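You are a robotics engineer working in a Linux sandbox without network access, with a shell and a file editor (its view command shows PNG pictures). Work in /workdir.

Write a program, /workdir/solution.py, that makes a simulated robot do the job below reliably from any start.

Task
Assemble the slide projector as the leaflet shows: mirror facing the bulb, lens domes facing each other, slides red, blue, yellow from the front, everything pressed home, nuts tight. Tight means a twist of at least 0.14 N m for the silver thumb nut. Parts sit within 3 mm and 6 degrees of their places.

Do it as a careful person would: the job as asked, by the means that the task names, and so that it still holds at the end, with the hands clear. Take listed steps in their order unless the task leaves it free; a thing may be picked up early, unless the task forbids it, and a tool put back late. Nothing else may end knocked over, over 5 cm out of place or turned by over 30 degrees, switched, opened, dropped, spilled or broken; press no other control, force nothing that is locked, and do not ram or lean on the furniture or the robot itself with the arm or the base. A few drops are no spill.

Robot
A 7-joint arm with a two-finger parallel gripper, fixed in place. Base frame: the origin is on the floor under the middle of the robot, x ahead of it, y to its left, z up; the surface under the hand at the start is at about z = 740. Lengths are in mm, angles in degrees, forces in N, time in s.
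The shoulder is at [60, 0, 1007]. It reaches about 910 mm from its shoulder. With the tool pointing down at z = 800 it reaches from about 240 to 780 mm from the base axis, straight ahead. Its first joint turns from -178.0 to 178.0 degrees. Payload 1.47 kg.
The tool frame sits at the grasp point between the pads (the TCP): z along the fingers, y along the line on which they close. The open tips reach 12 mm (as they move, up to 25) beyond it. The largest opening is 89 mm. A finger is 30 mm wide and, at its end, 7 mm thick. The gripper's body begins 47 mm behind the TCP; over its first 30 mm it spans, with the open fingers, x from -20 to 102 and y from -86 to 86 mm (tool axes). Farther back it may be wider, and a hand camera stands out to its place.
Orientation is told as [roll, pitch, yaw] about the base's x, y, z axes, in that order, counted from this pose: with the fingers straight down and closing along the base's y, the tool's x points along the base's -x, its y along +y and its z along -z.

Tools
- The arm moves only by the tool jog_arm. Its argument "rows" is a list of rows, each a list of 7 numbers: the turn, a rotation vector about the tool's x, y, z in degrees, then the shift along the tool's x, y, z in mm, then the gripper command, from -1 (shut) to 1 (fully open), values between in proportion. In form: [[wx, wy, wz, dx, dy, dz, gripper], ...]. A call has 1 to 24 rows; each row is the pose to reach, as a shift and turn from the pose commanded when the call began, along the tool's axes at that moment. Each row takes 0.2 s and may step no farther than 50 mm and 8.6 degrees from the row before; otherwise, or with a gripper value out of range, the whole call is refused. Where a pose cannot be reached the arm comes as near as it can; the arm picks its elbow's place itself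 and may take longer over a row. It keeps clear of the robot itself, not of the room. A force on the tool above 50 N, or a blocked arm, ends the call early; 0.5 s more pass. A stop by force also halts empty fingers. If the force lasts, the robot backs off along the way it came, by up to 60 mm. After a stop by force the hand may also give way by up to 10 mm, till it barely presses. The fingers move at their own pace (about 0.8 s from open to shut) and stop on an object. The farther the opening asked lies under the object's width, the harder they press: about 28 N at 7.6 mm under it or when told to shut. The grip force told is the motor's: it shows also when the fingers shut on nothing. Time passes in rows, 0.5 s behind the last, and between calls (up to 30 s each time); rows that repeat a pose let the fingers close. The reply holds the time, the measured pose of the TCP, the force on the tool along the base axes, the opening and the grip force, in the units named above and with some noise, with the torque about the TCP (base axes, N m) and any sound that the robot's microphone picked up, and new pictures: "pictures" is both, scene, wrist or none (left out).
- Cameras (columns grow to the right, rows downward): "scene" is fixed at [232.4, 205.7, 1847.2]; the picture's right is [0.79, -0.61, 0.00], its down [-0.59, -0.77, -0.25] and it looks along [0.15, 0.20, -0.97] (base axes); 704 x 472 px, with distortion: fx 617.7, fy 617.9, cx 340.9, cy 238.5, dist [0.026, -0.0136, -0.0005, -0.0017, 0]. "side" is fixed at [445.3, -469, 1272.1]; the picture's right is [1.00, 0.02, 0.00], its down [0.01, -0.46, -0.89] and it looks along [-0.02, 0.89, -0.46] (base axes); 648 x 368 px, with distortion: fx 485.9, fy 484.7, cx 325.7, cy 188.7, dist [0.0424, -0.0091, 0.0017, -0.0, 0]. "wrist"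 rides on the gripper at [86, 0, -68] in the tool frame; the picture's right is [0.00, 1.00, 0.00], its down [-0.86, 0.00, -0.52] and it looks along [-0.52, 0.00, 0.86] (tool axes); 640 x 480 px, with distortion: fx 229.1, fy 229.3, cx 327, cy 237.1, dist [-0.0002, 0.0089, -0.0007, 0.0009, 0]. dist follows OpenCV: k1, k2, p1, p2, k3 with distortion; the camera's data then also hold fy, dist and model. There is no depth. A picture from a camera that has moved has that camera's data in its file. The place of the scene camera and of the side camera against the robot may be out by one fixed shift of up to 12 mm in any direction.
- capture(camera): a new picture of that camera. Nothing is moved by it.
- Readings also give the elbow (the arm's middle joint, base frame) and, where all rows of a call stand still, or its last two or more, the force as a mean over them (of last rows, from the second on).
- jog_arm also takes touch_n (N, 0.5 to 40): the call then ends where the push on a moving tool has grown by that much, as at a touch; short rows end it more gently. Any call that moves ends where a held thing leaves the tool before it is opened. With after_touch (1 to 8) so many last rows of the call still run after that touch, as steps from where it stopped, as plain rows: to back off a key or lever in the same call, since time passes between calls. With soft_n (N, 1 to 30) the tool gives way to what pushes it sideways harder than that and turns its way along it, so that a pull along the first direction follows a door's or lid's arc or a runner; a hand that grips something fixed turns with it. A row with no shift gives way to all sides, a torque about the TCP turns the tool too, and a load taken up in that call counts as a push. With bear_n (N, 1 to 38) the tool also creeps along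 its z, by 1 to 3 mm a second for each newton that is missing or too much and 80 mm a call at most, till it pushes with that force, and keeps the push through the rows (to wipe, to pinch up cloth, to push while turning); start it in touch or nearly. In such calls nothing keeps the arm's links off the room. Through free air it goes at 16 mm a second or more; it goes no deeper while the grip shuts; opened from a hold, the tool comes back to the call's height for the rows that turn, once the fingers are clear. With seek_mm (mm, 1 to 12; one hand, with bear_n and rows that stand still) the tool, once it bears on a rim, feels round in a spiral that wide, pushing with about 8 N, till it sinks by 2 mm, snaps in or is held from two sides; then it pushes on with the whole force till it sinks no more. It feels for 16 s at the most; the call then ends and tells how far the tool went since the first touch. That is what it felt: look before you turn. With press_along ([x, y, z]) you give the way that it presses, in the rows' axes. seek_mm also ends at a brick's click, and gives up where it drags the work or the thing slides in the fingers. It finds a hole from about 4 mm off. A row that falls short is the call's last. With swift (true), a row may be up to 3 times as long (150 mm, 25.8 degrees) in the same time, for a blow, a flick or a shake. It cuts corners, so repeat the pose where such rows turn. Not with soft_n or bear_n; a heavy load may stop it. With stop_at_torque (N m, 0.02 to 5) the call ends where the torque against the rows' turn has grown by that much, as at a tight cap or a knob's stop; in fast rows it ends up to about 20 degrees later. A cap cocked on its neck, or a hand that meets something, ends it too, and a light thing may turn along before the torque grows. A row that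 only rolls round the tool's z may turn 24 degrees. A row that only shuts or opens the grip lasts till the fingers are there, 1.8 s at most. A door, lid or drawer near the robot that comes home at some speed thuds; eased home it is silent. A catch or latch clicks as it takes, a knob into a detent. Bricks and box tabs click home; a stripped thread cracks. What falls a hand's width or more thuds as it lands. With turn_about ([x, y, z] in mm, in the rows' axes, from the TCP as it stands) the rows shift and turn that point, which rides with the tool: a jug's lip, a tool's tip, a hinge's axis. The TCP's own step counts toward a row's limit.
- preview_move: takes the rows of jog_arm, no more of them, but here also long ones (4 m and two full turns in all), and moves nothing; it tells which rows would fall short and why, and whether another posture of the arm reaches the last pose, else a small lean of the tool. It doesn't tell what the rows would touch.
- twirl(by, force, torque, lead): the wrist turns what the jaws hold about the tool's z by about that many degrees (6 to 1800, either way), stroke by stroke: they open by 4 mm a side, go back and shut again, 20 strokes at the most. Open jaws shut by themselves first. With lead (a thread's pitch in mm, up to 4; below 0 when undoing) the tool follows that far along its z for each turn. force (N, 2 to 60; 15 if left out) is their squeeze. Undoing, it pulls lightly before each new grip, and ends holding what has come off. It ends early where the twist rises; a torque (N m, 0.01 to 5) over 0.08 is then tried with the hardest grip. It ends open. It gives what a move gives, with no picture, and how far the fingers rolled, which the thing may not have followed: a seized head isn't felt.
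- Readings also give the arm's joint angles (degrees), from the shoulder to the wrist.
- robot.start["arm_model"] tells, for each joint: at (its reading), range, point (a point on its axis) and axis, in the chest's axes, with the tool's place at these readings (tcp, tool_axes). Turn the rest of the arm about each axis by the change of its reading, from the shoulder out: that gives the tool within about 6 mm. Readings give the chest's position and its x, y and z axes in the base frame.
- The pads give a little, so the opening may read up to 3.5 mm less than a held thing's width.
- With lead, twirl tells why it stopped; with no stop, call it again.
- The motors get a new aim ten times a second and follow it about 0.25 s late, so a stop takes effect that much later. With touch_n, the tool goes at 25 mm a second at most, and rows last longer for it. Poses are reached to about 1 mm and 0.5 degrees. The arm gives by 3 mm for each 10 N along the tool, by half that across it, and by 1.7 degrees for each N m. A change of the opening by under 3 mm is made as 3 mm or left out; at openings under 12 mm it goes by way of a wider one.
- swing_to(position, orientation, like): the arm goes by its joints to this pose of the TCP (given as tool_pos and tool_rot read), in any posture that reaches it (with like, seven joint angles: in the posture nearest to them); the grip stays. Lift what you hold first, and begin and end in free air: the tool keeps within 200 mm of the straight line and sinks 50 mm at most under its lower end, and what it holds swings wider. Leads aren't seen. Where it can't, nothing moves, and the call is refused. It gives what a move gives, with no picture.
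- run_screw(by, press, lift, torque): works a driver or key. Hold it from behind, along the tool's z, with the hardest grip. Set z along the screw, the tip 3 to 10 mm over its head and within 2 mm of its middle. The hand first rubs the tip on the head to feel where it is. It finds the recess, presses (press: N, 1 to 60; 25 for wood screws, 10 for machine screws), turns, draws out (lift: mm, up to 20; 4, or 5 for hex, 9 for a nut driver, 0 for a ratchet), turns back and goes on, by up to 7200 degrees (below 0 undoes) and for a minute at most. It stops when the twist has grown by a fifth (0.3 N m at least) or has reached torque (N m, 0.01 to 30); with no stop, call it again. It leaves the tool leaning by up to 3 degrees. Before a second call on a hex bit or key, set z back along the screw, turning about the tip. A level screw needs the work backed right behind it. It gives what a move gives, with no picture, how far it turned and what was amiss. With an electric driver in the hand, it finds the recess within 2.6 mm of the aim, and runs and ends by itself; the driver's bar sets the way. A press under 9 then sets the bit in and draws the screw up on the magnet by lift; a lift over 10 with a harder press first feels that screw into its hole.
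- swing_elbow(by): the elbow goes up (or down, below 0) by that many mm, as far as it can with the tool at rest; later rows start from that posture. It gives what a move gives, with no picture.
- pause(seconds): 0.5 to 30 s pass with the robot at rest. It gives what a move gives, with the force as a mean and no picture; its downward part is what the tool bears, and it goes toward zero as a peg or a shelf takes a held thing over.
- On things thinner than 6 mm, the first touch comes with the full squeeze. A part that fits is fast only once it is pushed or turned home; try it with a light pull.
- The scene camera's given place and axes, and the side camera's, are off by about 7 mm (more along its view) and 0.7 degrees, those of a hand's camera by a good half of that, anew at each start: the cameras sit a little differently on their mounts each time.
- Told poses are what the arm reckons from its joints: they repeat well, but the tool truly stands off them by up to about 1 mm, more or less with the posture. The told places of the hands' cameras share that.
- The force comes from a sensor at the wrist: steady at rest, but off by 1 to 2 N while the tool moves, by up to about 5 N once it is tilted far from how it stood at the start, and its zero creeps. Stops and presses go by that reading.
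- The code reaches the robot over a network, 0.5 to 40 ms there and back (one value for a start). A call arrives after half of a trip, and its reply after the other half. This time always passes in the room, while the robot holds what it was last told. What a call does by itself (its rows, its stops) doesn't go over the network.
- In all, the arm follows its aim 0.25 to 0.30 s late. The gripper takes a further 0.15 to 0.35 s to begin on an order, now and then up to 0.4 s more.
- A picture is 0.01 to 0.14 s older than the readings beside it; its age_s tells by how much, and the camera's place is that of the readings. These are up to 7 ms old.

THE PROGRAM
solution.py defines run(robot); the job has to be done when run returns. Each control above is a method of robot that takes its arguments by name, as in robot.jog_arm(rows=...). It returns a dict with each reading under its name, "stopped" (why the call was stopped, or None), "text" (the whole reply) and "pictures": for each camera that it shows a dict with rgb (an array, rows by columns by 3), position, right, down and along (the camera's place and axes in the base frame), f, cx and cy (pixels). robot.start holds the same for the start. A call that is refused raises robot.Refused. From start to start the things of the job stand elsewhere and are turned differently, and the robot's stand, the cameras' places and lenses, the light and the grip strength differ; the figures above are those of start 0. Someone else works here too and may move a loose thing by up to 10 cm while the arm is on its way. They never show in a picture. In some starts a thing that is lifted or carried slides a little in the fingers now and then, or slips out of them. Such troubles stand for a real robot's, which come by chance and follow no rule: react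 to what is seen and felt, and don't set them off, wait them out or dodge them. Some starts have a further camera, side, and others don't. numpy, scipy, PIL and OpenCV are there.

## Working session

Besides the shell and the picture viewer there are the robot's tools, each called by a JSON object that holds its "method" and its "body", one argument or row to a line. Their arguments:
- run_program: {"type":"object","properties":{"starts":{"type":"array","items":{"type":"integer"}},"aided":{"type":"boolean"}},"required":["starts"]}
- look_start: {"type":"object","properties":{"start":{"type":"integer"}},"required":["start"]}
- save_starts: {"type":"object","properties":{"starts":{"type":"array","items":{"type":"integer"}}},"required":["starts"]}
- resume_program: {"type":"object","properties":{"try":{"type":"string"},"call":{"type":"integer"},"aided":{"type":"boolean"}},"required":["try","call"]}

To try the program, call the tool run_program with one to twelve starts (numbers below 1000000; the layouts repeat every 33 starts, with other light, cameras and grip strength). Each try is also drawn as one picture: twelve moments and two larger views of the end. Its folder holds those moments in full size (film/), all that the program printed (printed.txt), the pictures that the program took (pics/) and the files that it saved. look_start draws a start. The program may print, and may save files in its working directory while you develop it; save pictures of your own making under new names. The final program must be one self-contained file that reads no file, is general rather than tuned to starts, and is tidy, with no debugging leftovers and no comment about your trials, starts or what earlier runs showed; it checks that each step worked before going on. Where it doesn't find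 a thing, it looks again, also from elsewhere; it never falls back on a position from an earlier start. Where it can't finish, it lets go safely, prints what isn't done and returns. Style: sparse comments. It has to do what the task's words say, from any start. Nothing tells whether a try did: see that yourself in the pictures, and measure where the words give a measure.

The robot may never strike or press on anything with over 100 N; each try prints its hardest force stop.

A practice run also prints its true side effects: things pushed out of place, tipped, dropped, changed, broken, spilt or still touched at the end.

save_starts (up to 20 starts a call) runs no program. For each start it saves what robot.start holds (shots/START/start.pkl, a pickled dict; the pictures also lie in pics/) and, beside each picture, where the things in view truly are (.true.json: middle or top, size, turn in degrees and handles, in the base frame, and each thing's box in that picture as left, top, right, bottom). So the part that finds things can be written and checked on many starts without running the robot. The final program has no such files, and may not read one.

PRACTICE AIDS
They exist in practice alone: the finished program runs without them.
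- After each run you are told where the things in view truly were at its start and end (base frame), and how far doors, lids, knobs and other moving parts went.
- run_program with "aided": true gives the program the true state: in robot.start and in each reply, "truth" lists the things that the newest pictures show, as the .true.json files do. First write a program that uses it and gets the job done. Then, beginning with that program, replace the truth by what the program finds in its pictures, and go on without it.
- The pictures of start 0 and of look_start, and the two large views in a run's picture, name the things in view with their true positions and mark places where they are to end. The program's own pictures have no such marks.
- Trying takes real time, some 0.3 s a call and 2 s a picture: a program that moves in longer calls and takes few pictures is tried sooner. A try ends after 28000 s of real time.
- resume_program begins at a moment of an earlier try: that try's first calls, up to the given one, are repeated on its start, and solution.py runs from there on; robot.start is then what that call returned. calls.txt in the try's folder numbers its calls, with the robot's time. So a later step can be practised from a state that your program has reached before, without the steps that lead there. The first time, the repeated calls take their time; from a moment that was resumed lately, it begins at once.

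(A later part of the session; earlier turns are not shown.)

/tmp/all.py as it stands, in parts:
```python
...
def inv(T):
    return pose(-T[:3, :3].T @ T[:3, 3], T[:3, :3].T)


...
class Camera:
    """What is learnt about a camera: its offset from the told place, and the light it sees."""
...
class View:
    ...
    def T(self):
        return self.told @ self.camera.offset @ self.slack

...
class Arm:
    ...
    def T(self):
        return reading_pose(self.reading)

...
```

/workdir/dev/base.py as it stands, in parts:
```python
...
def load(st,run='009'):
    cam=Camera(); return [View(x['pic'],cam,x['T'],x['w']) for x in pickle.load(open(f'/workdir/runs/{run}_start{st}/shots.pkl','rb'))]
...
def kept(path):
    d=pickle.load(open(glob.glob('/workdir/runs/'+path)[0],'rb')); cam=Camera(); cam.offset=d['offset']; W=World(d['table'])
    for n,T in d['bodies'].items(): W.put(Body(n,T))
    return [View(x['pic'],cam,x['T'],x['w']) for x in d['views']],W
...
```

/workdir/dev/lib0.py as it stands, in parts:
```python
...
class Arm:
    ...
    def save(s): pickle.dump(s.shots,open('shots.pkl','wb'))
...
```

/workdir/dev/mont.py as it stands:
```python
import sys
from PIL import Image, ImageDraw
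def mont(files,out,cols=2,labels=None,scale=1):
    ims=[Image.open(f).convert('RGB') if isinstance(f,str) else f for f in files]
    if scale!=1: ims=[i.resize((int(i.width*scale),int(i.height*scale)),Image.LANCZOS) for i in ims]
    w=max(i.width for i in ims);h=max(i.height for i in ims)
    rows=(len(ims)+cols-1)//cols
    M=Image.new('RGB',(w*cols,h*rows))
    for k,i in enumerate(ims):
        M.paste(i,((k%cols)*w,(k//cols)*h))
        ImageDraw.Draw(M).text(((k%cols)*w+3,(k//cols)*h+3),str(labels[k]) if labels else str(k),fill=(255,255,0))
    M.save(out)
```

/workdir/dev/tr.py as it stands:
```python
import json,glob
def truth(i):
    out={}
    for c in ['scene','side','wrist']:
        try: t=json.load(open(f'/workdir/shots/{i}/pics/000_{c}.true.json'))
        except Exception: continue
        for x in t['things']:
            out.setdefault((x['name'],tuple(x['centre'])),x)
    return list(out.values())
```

```bash
cd /workdir && ls runs | tail -24; cat > /tmp/p2.py <<'E'
exec(open('/workdir/dev/base.py').read())
V,W=kept('037_start174/k001_survey.pkl'); rel=inv(V[0].told)@V[0].tool
for d in sorted(glob.glob('runs/039_start*')+glob.glob('runs/040_start*')):
    if not os.path.isdir(d): continue
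    fs=sorted(glob.glob(f'{d}/pics/*_wrist.json')); o=[]
    for f in fs:
        p=json.load(open(f)); p['rgb']=None; T=View(p,Camera()).told@rel
        o.append(f"{int(os.path.basename(f)[:3])}:{T[0,3]:.0f},{T[1,3]:.0f},{T[2,3]:.0f}")
    print(d,len(fs)-10,' '.join(o[10:]))
    print(open(d+'/printed.txt').read())
E
python3 /tmp/p2.py
```

```text
037_start175
037_start193
038_start176
038_start177
038_start178
038_start179
038_start180
038_start181
038_start182
038_start183
038_start184
038_start185
039_start186
039_start187
039_start188
039_start189
039_start190
039_start208
040_start191
040_start192
040_start194
040_start195
040_start196
040_start197
runs/039_start186 58 30:126,538,856 39:272,466,844 66:269,460,877 69:722,162,828 78:461,305,815 102:455,300,832 105:3,665,870 108:41,623,869 111:30,651,857 120:242,484,862 132:242,484,874 134:-25,670,869 137:-2,689,858 146:302,449,862 156:303,450,875 158:40,593,869 160:63,614,858 170:351,423,862 180:352,421,875 184:94,575,858 194:327,436,863 203:328,434,874 206:191,778,863 215:297,454,905 226:296,453,874 228:308,672,822 230:262,632,942 234:312,614,943 237:312,645,856 240:364,623,856 243:349,659,820 251:267,463,896 271:271,462,917 273:695,356,819 282:452,365,833 291:452,365,852 294:623,228,833 302:462,401,874 312:462,399,893 314:570,114,827 322:464,403,876 337:463,402,905 339:607,76,827 348:426,337,877 363:427,338,905 365:571,310,837 373:387,401,822 383:387,402,849 385:501,192,854 393:358,351,871 402:360,352,882 404:527,162,855 413:388,402,871 422:388,403,882 424:473,221,854 432:415,453,870 441:416,453,883 444:480,288,1007
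The projector is assembled.

runs/039_start187 53 30:162,479,855 39:353,343,845 62:350,339,877 65:769,215,830 76:594,416,817 101:586,415,831 105:56,621,868 108:89,573,869 112:81,602,858 121:323,325,861 131:323,326,876 133:29,628,869 136:53,645,858 144:385,360,862 154:385,360,881 157:83,544,870 159:109,561,858 168:434,388,863 178:434,387,874 180:137,520,858 189:409,374,863 199:410,374,874 201:209,760,874 210:345,338,915 221:344,336,884 223:214,493,826 231:354,341,894 254:349,338,917 256:716,253,834 266:533,443,838 275:533,445,856 278:663,185,831 286:509,469,872 296:510,470,891 298:603,75,828 306:508,472,878 323:508,472,904 325:639,18,829 333:546,408,874 349:545,408,905 352:617,273,836 360:469,408,822 369:469,407,848 371:538,157,855 380:498,358,871 389:497,359,881 391:564,127,855 399:469,408,872 409:469,409,882 411:513,189,855 419:441,459,870 428:441,460,882 430:444,336,1006
The projector is assembled.

runs/039_start188 56 30:129,473,856 40:522,370,844 65:517,365,876 68:618,65,827 77:282,305,814 103:278,298,834 105:10,602,868 109:45,558,869 112:35,587,858 121:553,384,861 134:553,385,874 136:-19,606,870 139:4,626,858 148:490,353,863 157:490,354,878 160:45,530,871 162:68,548,857 171:441,330,864 181:442,330,878 183:99,510,857 192:465,340,862 202:466,342,874 204:123,706,865 213:499,358,904 215:403,337,987 218:441,296,987 221:501,359,905 231:499,359,876 234:307,624,823 242:519,367,892 266:517,368,918 268:699,178,829 276:337,277,833 286:337,278,851 288:625,158,833 297:329,309,873 306:329,313,894 308:571,30,828 317:360,247,877 331:360,248,903 333:611,5,827 341:330,316,876 358:328,315,903 361:704,282,828 369:405,311,822 378:404,311,849 380:502,120,855 389:377,363,871 398:378,362,882 400:530,91,855 408:403,311,869 417:405,312,882 419:474,148,855 428:430,260,871 437:431,259,882 439:366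,409,1007
The projector is assembled.

runs/039_start189 55 30:193,580,855 40:443,592,845 66:443,588,875 69:765,269,832 79:361,355,819 104:359,349,832 107:41,674,868 110:87,643,869 113:72,665,858 122:450,626,862 132:450,624,874 134:12,670,870 136:30,695,857 145:442,556,862 158:442,558,875 160:94,612,870 162:112,637,858 171:434,502,862 181:434,503,875 183:152,608,857 192:438,531,862 204:438,532,875 206:156,810,906 215:279,450,872 224:266,472,856 233:443,568,905 244:443,569,876 246:259,674,828 255:444,589,896 275:450,599,917 277:748,375,833 286:418,390,848 295:418,390,864 298:648,253,832 307:452,392,875 316:453,391,893 319:592,138,828 327:458,392,878 342:455,391,905 344:630,100,828 353:381,400,878 366:382,401,905 368:597,337,838 378:427,461,822 387:428,462,848 389:524,218,855 397:370,469,872 407:370,469,882 409:552,190,854 417:428,462,872 426:428,462,883 428:498,248,855 436:485,454,872 446:487,453,882 448:382,395,1007
The projector is assembled.

runs/039_start190 53 30:159,389,855 40:386,196,844 66:380,193,877 69:680,-57,827 79:401,448,820 104:398,439,832 106:29,507,869 110:68,467,869 112:56,494,858 123:390,163,862 135:391,163,874 138:-0,508,868 141:21,530,857 151:381,232,863 161:381,232,874 164:71,436,869 166:91,459,858 175:374,287,862 185:374,288,874 187:126,421,858 196:378,260,862 206:378,260,874 208:198,680,863 217:384,221,904 226:382,221,875 229:327,547,822 237:385,194,893 247:384,193,921 249:710,107,830 259:359,402,833 268:361,403,852 272:636,89,833 280:395,399,876 290:394,398,894 292:579,-39,828 301:324,389,876 316:324,389,905 318:617,-62,829 326:399,399,878 340:397,398,903 342:609,149,837 351:369,329,822 360:369,329,848 362:513,57,855 371:428,336,870 380:427,336,882 382:539,26,854 390:370,329,870 399:369,329,882 402:485,86,854 410:313,322,871 419:312,321,882 421:394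,385,1007
The projector is assembled.

runs/039_start208 53 30:280,520,855 40:584,379,846 65:579,375,876 68:802,112,829 77:357,488,818 103:357,484,833 105:131,615,869 109:177,583,869 111:161,607,858 121:618,368,863 132:618,370,876 134:102,613,869 136:121,637,858 147:549,388,863 157:551,388,875 159:183,552,867 161:200,578,858 170:497,404,862 180:495,403,875 183:241,548,857 193:522,395,864 203:524,395,875 206:227,741,904 214:585,374,945 225:584,373,917 227:315,668,827 237:579,379,895 259:581,375,917 262:838,261,837 270:385,432,847 280:385,432,868 282:684,147,833 290:385,400,873 301:384,397,895 304:680,62,829 314:383,395,877 330:382,395,903 333:720,43,829 341:402,467,874 354:402,465,906 357:674,276,837 366:456,413,822 375:456,414,848 377:609,153,854 385:470,469,872 395:471,470,882 397:638,126,853 405:455,413,872 414:456,414,882 416:580,180,855 425:440,358,870 434:441,358,883 436:431,350,1007
The projector is assembled.

runs/040_start191 56 31:134,529,829 41:328,348,851 67:335,329,877 70:457,85,819 79:359,581,815 106:357,574,833 108:-31,669,870 112:12,632,869 114:-2,659,858 124:342,299,862 135:341,300,873 138:-59,669,869 141:-40,693,858 151:334,368,862 161:334,368,874 164:16,603,869 167:36,626,857 175:329,424,863 187:329,424,874 189:74,593,859 198:331,396,863 208:332,396,874 210:105,809,906 219:327,332,947 229:328,331,917 231:206,641,825 240:338,331,892 261:336,329,918 263:597,302,839 272:314,537,844 281:315,538,862 283:566,234,835 292:350,533,875 301:350,533,895 303:516,117,829 312:281,527,876 326:279,527,905 329:556,80,827 337:355,535,877 339:298,443,988 342:346,414,988 344:352,534,877 359:352,535,905 361:513,315,838 371:323,465,821 380:324,466,849 382:445,193,854 390:382,471,870 399:382,471,883 402:474,165,856 410:323,464,873 419:324,464,884 421:415,220,855 429:267,457,872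 439:266,458,883 441:358,414,1008
The projector is assembled.

runs/040_start192 55 30:157,529,854 40:497,521,847 66:492,518,876 69:747,157,825 78:281,381,817 104:284,379,833 106:27,647,868 110:67,608,869 112:57,633,858 121:519,545,862 133:519,544,874 136:-0,651,868 138:21,671,858 147:473,499,864 157:471,497,875 159:68,579,869 162:89,598,857 170:431,457,863 181:432,457,873 184:125,563,857 192:452,478,862 202:451,477,875 204:191,813,874 213:310,541,840 223:322,549,856 232:478,504,906 243:478,504,876 245:103,684,827 254:495,521,896 274:494,520,917 276:713,347,820 285:349,377,833 294:351,376,851 297:618,220,834 305:333,408,875 315:331,407,894 318:572,103,827 326:381,356,876 342:381,357,906 345:611,68,827 353:330,410,877 366:329,409,903 369:563,301,837 378:403,428,822 387:402,429,849 389:497,178,854 397:362,471,871 407:362,470,883 409:528,151,853 417:402,429,870 426:402,430,883 428:470,205,854 437:443,388,870 446:444,387,882 448:419,362,1006
The projector is assembled.

runs/040_start194 61 30:186,446,855 40:375,438,847 63:372,432,877 65:780,34,820 75:523,239,816 101:515,231,833 104:50,558,870 107:92,521,869 110:78,546,858 119:349,461,863 129:350,461,875 131:21,560,869 133:42,581,861 142:401,415,866 152:401,414,879 155:94,490,869 157:115,512,858 167:442,375,864 177:442,374,873 181:151,478,859 189:421,395,862 199:421,395,875 203:126,671,865 205:131,669,864 207:126,671,864 216:394,421,906 226:392,420,874 229:333,617,825 237:367,436,892 260:370,433,917 262:796,210,830 271:389,190,803 279:344,205,950 281:372,160,950 285:345,208,893 288:376,160,894 290:369,190,821 299:525,298,833 308:526,296,853 310:659,122,833 319:544,329,874 328:544,328,893 330:608,8,827 339:545,330,876 353:545,331,904 355:624,-35,827 363:495,275,878 378:495,275,904 380:608,204,838 388:473,348,822 397:471,347,848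 399:537,85,855 407:432,305,871 417:433,304,885 419:564,56,855 427:472,348,870 436:472,347,883 438:510,113,854 447:511,391,872 458:510,389,888 460:490,275,1007
The projector is assembled.

runs/040_start195 58 30:257,387,821 33:231,410,950 37:278,387,950 41:321,464,865 45:369,434,865 48:344,443,821 57:295,268,836 80:300,248,877 84:722,-14,819 93:545,321,817 117:536,317,832 120:27,504,868 123:74,471,868 127:55,496,858 136:274,235,862 145:272,234,875 148:-2,499,870 150:13,523,858 159:334,267,862 169:335,268,874 171:80,441,869 173:97,468,858 182:384,291,863 192:384,293,874 194:139,441,858 203:360,280,862 215:359,281,874 217:224,670,863 226:326,263,904 237:324,262,874 239:108,560,826 247:305,251,892 270:298,245,917 272:687,102,829 280:485,347,834 290:485,348,852 292:617,84,832 301:463,374,873 310:463,374,894 313:565,-32,828 322:461,376,877 337:460,376,904 339:587,-78,828 347:496,312,876 362:496,310,906 364:661,251,836 372:421,313,828 382:420,313,856 384:493,44,855 393:447,261,871 402:448,262,883 404:522,16,855 412:420,313,871 421:421,314,883 423:465,71,856 432:393,365,870 441:393,366,883 443:368,407,1007
The projector is assembled.

runs/040_start196 59 31:234,396,823 41:391,133,800 51:362,164,950 54:382,115,951 59:364,167,865 62:387,116,864 67:393,131,821 76:519,387,836 102:532,384,876 104:788,51,825 113:285,336,817 135:289,335,834 137:77,562,869 140:111,516,869 143:103,545,858 152:568,401,861 161:569,402,875 164:49,568,870 166:73,585,858 175:506,378,862 185:506,376,875 187:108,488,869 189:132,504,858 198:453,354,865 208:453,353,874 210:161,463,858 219:480,365,864 228:480,365,875 231:230,729,862 239:513,379,904 250:512,378,876 252:278,497,825 261:539,389,892 283:533,385,917 285:739,144,829 293:348,310,834 303:347,311,855 305:667,120,832 314:341,343,874 323:342,345,893 326:620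,1,827 335:369,279,877 348:369,277,904 351:662,-32,828 359:340,347,873 372:340,347,906 374:671,243,837 383:416,338,820 392:415,338,848 394:547,75,854 402:393,391,872 412:394,394,882 414:577,48,856 422:417,339,870 431:417,338,886 433:516,101,855 441:440,286,870 451:439,285,881 453:334,430,1007
The projector is assembled.

runs/040_start197 56 30:70,451,856 39:196,359,845 64:194,353,878 68:564,24,828 77:444,344,816 100:440,339,833 103:-59,573,870 106:-20,531,869 109:-33,558,858 118:162,354,864 128:161,354,874 131:-89,572,869 135:-67,595,862 144:231,364,865 154:231,364,879 157:-19,501,869 159:2,523,858 169:287,372,863 179:286,371,874 183:37,486,858 192:257,368,863 202:258,367,875 205:30,688,865 214:221,363,905 219:270,379,988 222:317,350,987 224:220,362,905 234:221,363,874 236:109,548,826 245:196,359,892 266:195,354,917 270:686,281,835 278:399,386,846 290:400,387,864 293:555,154,833 302:387,419,874 311:388,420,893 313:478,33,828 322:389,424,876 336:388,424,904 338:502,-5,829 346:398,350,875 361:398,350,905 364:515,241,838 372:328,377,821 381:326,378,848 383:429,132,855 392:334,319,871 401:336,320,883 403:453,100,853 411:327,378,870 420:327,377,883 422:404,164,854 431:317,434,870 440:319,435,883 442:471,303,1008
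The projector is assembled.
```

```bash
cd /workdir && cat > /tmp/m.py <<'E'
from PIL import Image, ImageDraw
import glob
def sheet(rows,out):
    n=max(len(r[1]) for r in rows); w,h=400,300
    im=Image.new('RGB',(n*w,len(rows)*h))
    for j,(d,ks) in enumerate(rows):
        for i,k in enumerate(ks):
            f=glob.glob(f'runs/{d}/pics/{k:03d}_wrist.png')+glob.glob(f'runs/{d}/pics/{k:03d}_wrist.jpg')
            if not f: continue
            p=Image.open(f[0]).convert('RGB').resize((w,h)); ImageDraw.Draw(p).text((4,4),f'{d} {k}',fill=(255,0,0))
            im.paste(p,(i*w,j*h))
    im.save(out)
sheet([('039_start186',[228,230,237,243]),('040_start194',[262,271,279,290]),('040_start195',[30,33,41,48]),('040_start196',[31,41,51,67])],'/tmp/s1.png')
sheet([('039_start188',[213,215,221,231]),('040_start191',[337,339,344,359]),('040_start197',[214,219,224,234]),('039_start189',[206,215,224,233])],'/tmp/s2.png')
E
python3 /tmp/m.py; for d in 039_start186 040_start194; do echo $d; head -c 600 runs/$d/calls.txt; done; ls runs/039_start186
```

```text
039_start186
1 1.2 s jog_arm
2 5.3 s jog_arm
3 7.7 s jog_arm
4 8.4 s jog_arm
5 10.7 s jog_arm
6 11.4 s jog_arm
7 14.0 s jog_arm
8 14.7 s jog_arm
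9 31.5 s jog_arm
10 32.2 s jog_arm
11 35.0 s jog_arm
12 35.7 s jog_arm
13 38.3 s jog_arm
14 39.0 s jog_arm
15 43.2 s jog_arm
16 45.1 s jog_arm
17 45.9 s jog_arm
18 48.6 s jog_arm
19 49.3 s jog_arm
20 52.2 s jog_arm
21 52.9 s jog_arm
22 86.8 s jog_arm
23 87.6 s jog_arm
24 89.2 s jog_arm
25 90.3 s jog_arm
26 91.4 s jog_arm
27 92.9 s jog_arm
28 94.2 s jog_arm
29 95.7 s jog_arm
30 97.6 s jog_arm
31 98.4 s jog_arm
32 99.5 s jog_arm
33 100.2 s jog_arm
34 100.9 s jog_arm040_start194
1 1.0 s jog_arm
2 6.1 s jog_arm
3 8.8 s jog_arm
4 9.6 s jog_arm
5 12.3 s jog_arm
6 13.0 s jog_arm
7 15.4 s jog_arm
8 16.1 s jog_arm
9 34.0 s jog_arm
10 34.8 s jog_arm
11 37.5 s jog_arm
12 38.2 s jog_arm
13 40.9 s jog_arm
14 41.6 s jog_arm
15 45.8 s jog_arm
16 47.6 s jog_arm
17 48.3 s jog_arm
18 50.9 s jog_arm
19 51.6 s jog_arm
20 54.5 s jog_arm
21 55.2 s jog_arm
22 88.5 s jog_arm
23 89.2 s jog_arm
24 90.8 s jog_arm
25 92.0 s jog_arm
26 92.9 s jog_arm
27 94.4 s jog_arm
28 95.7 s jog_arm
29 97.1 s jog_arm
30 99.8 s jog_arm
31 100.5 s jog_arm
32 101.8 s jog_arm
33 102.6 s jog_arm
34 103.3 s jog_acalls.txt
film
film.png
pics
printed.txt
solution.py
```

View /tmp/s1.png

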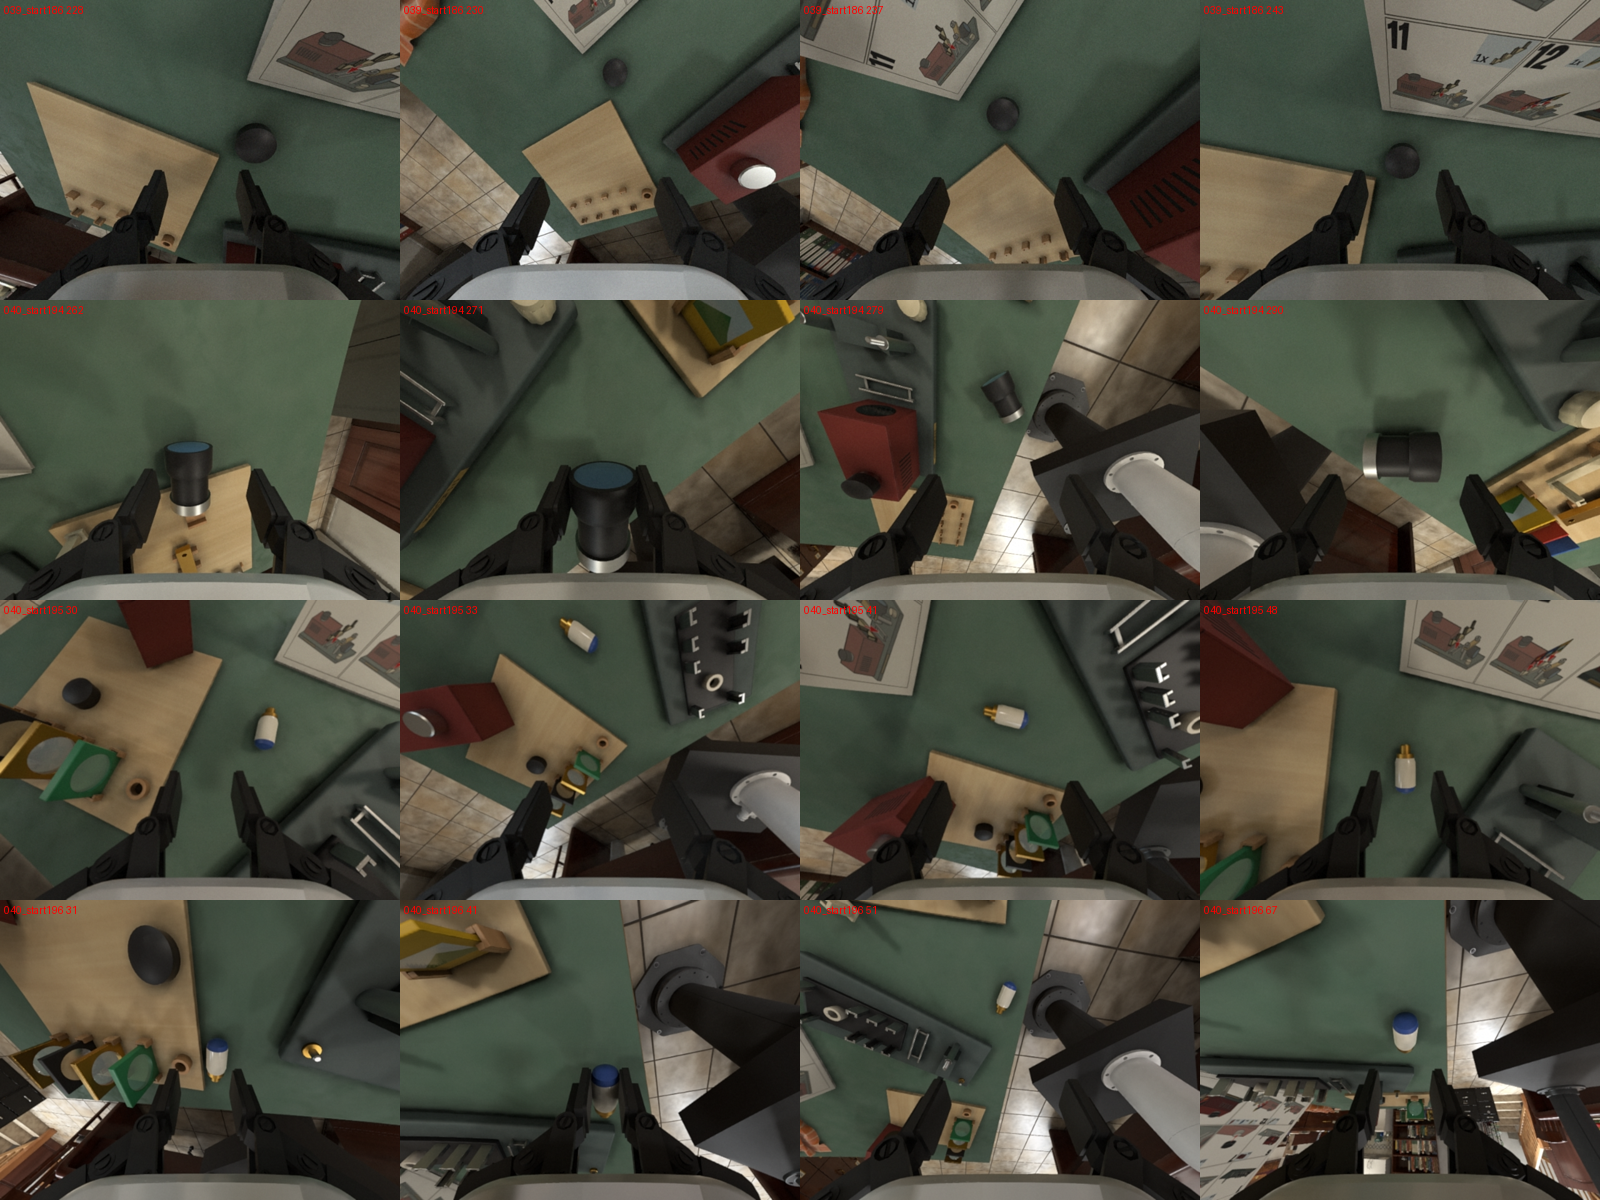

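View /tmp/s2.png

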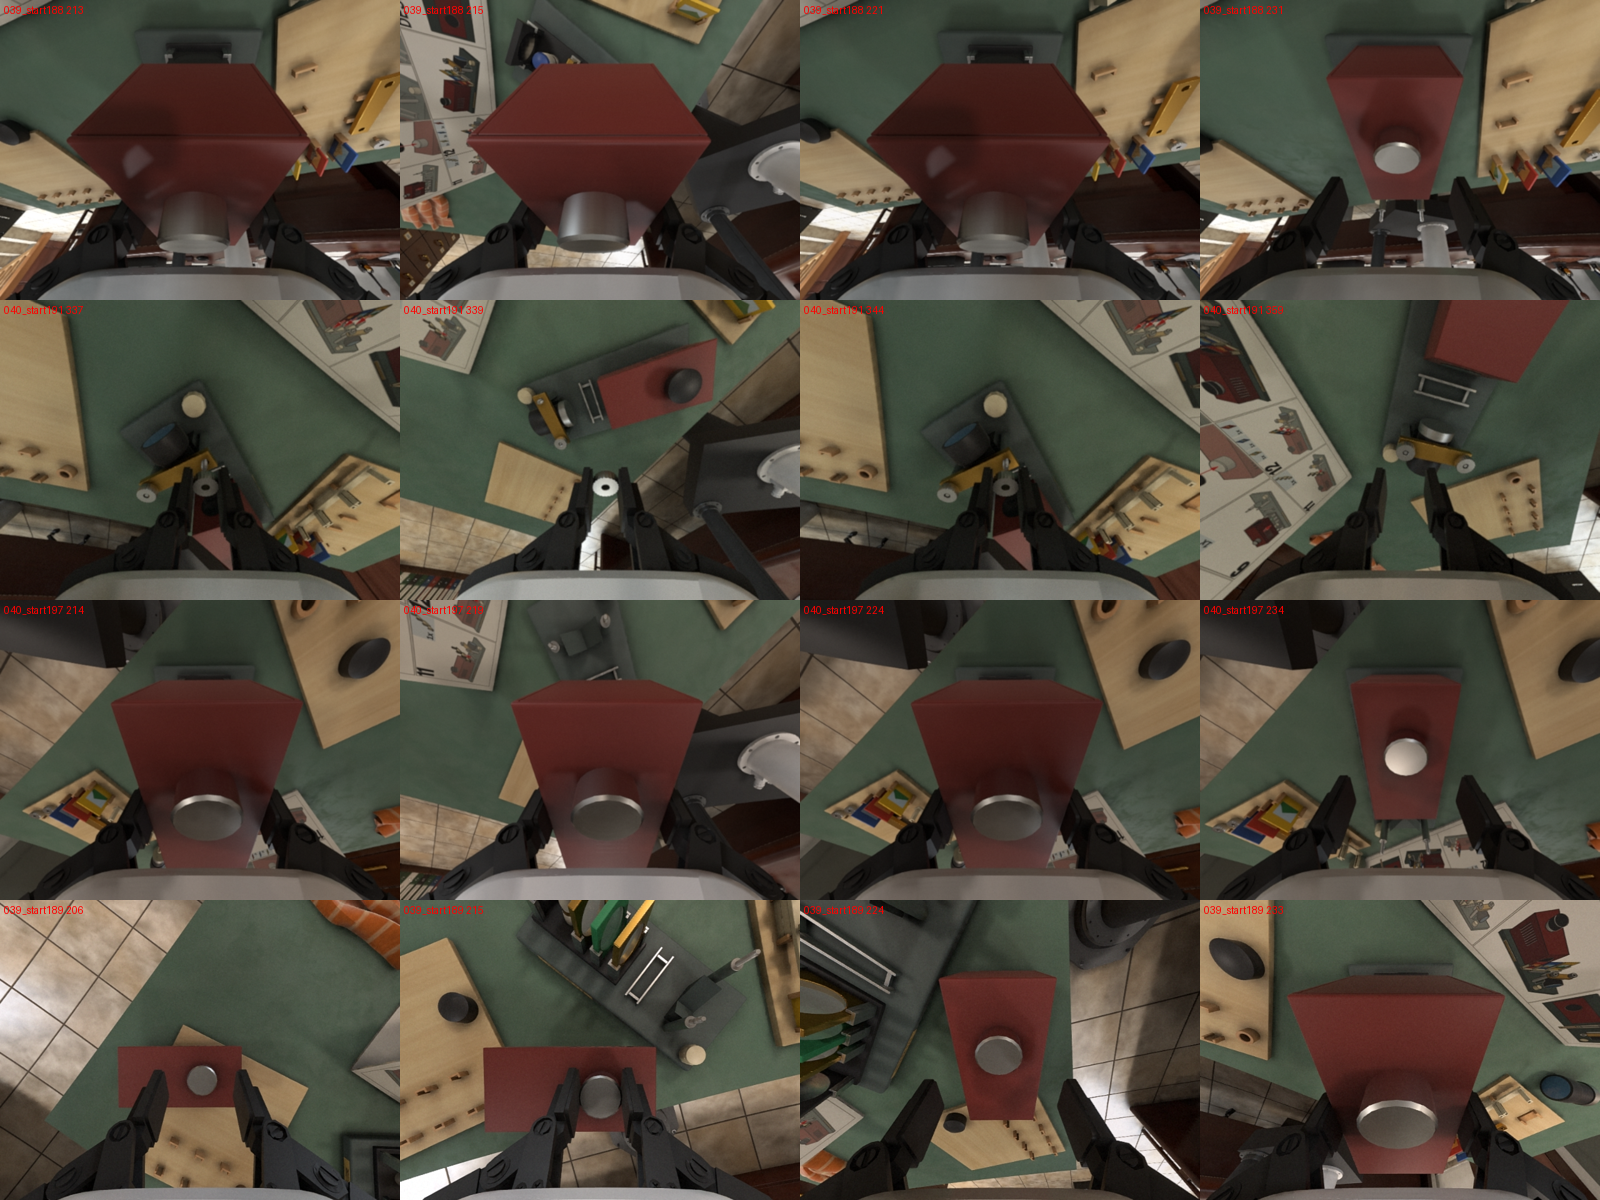

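```bash
cd /workdir && n=0; for d in runs/038_* runs/039_* runs/040_*; do cmp -s $d/solution.py solution.py && grep -q "is assembled" $d/printed.txt && n=$((n+1)); done; echo "tries with this exact file: $n"; python3 -m py_compile solution.py && echo compiles; rm -rf __pycache__; grep -nE "open\(|pickle|imwrite|\.save\(|truth|np\.load" solution.py; grep -nE "^(import|from) " solution.py; grep -c "#" solution.py; grep -niE "#.*(start [0-9]|trial|earlier run|debug)" solution.py
```

```text
tries with this exact file: 22
compiles
7:import itertools
8:from functools import cached_property, lru_cache
10:import cv2
11:import numpy as np
12:from scipy.spatial import ConvexHull, cKDTree
13:from scipy.spatial.transform import Rotation
17
```

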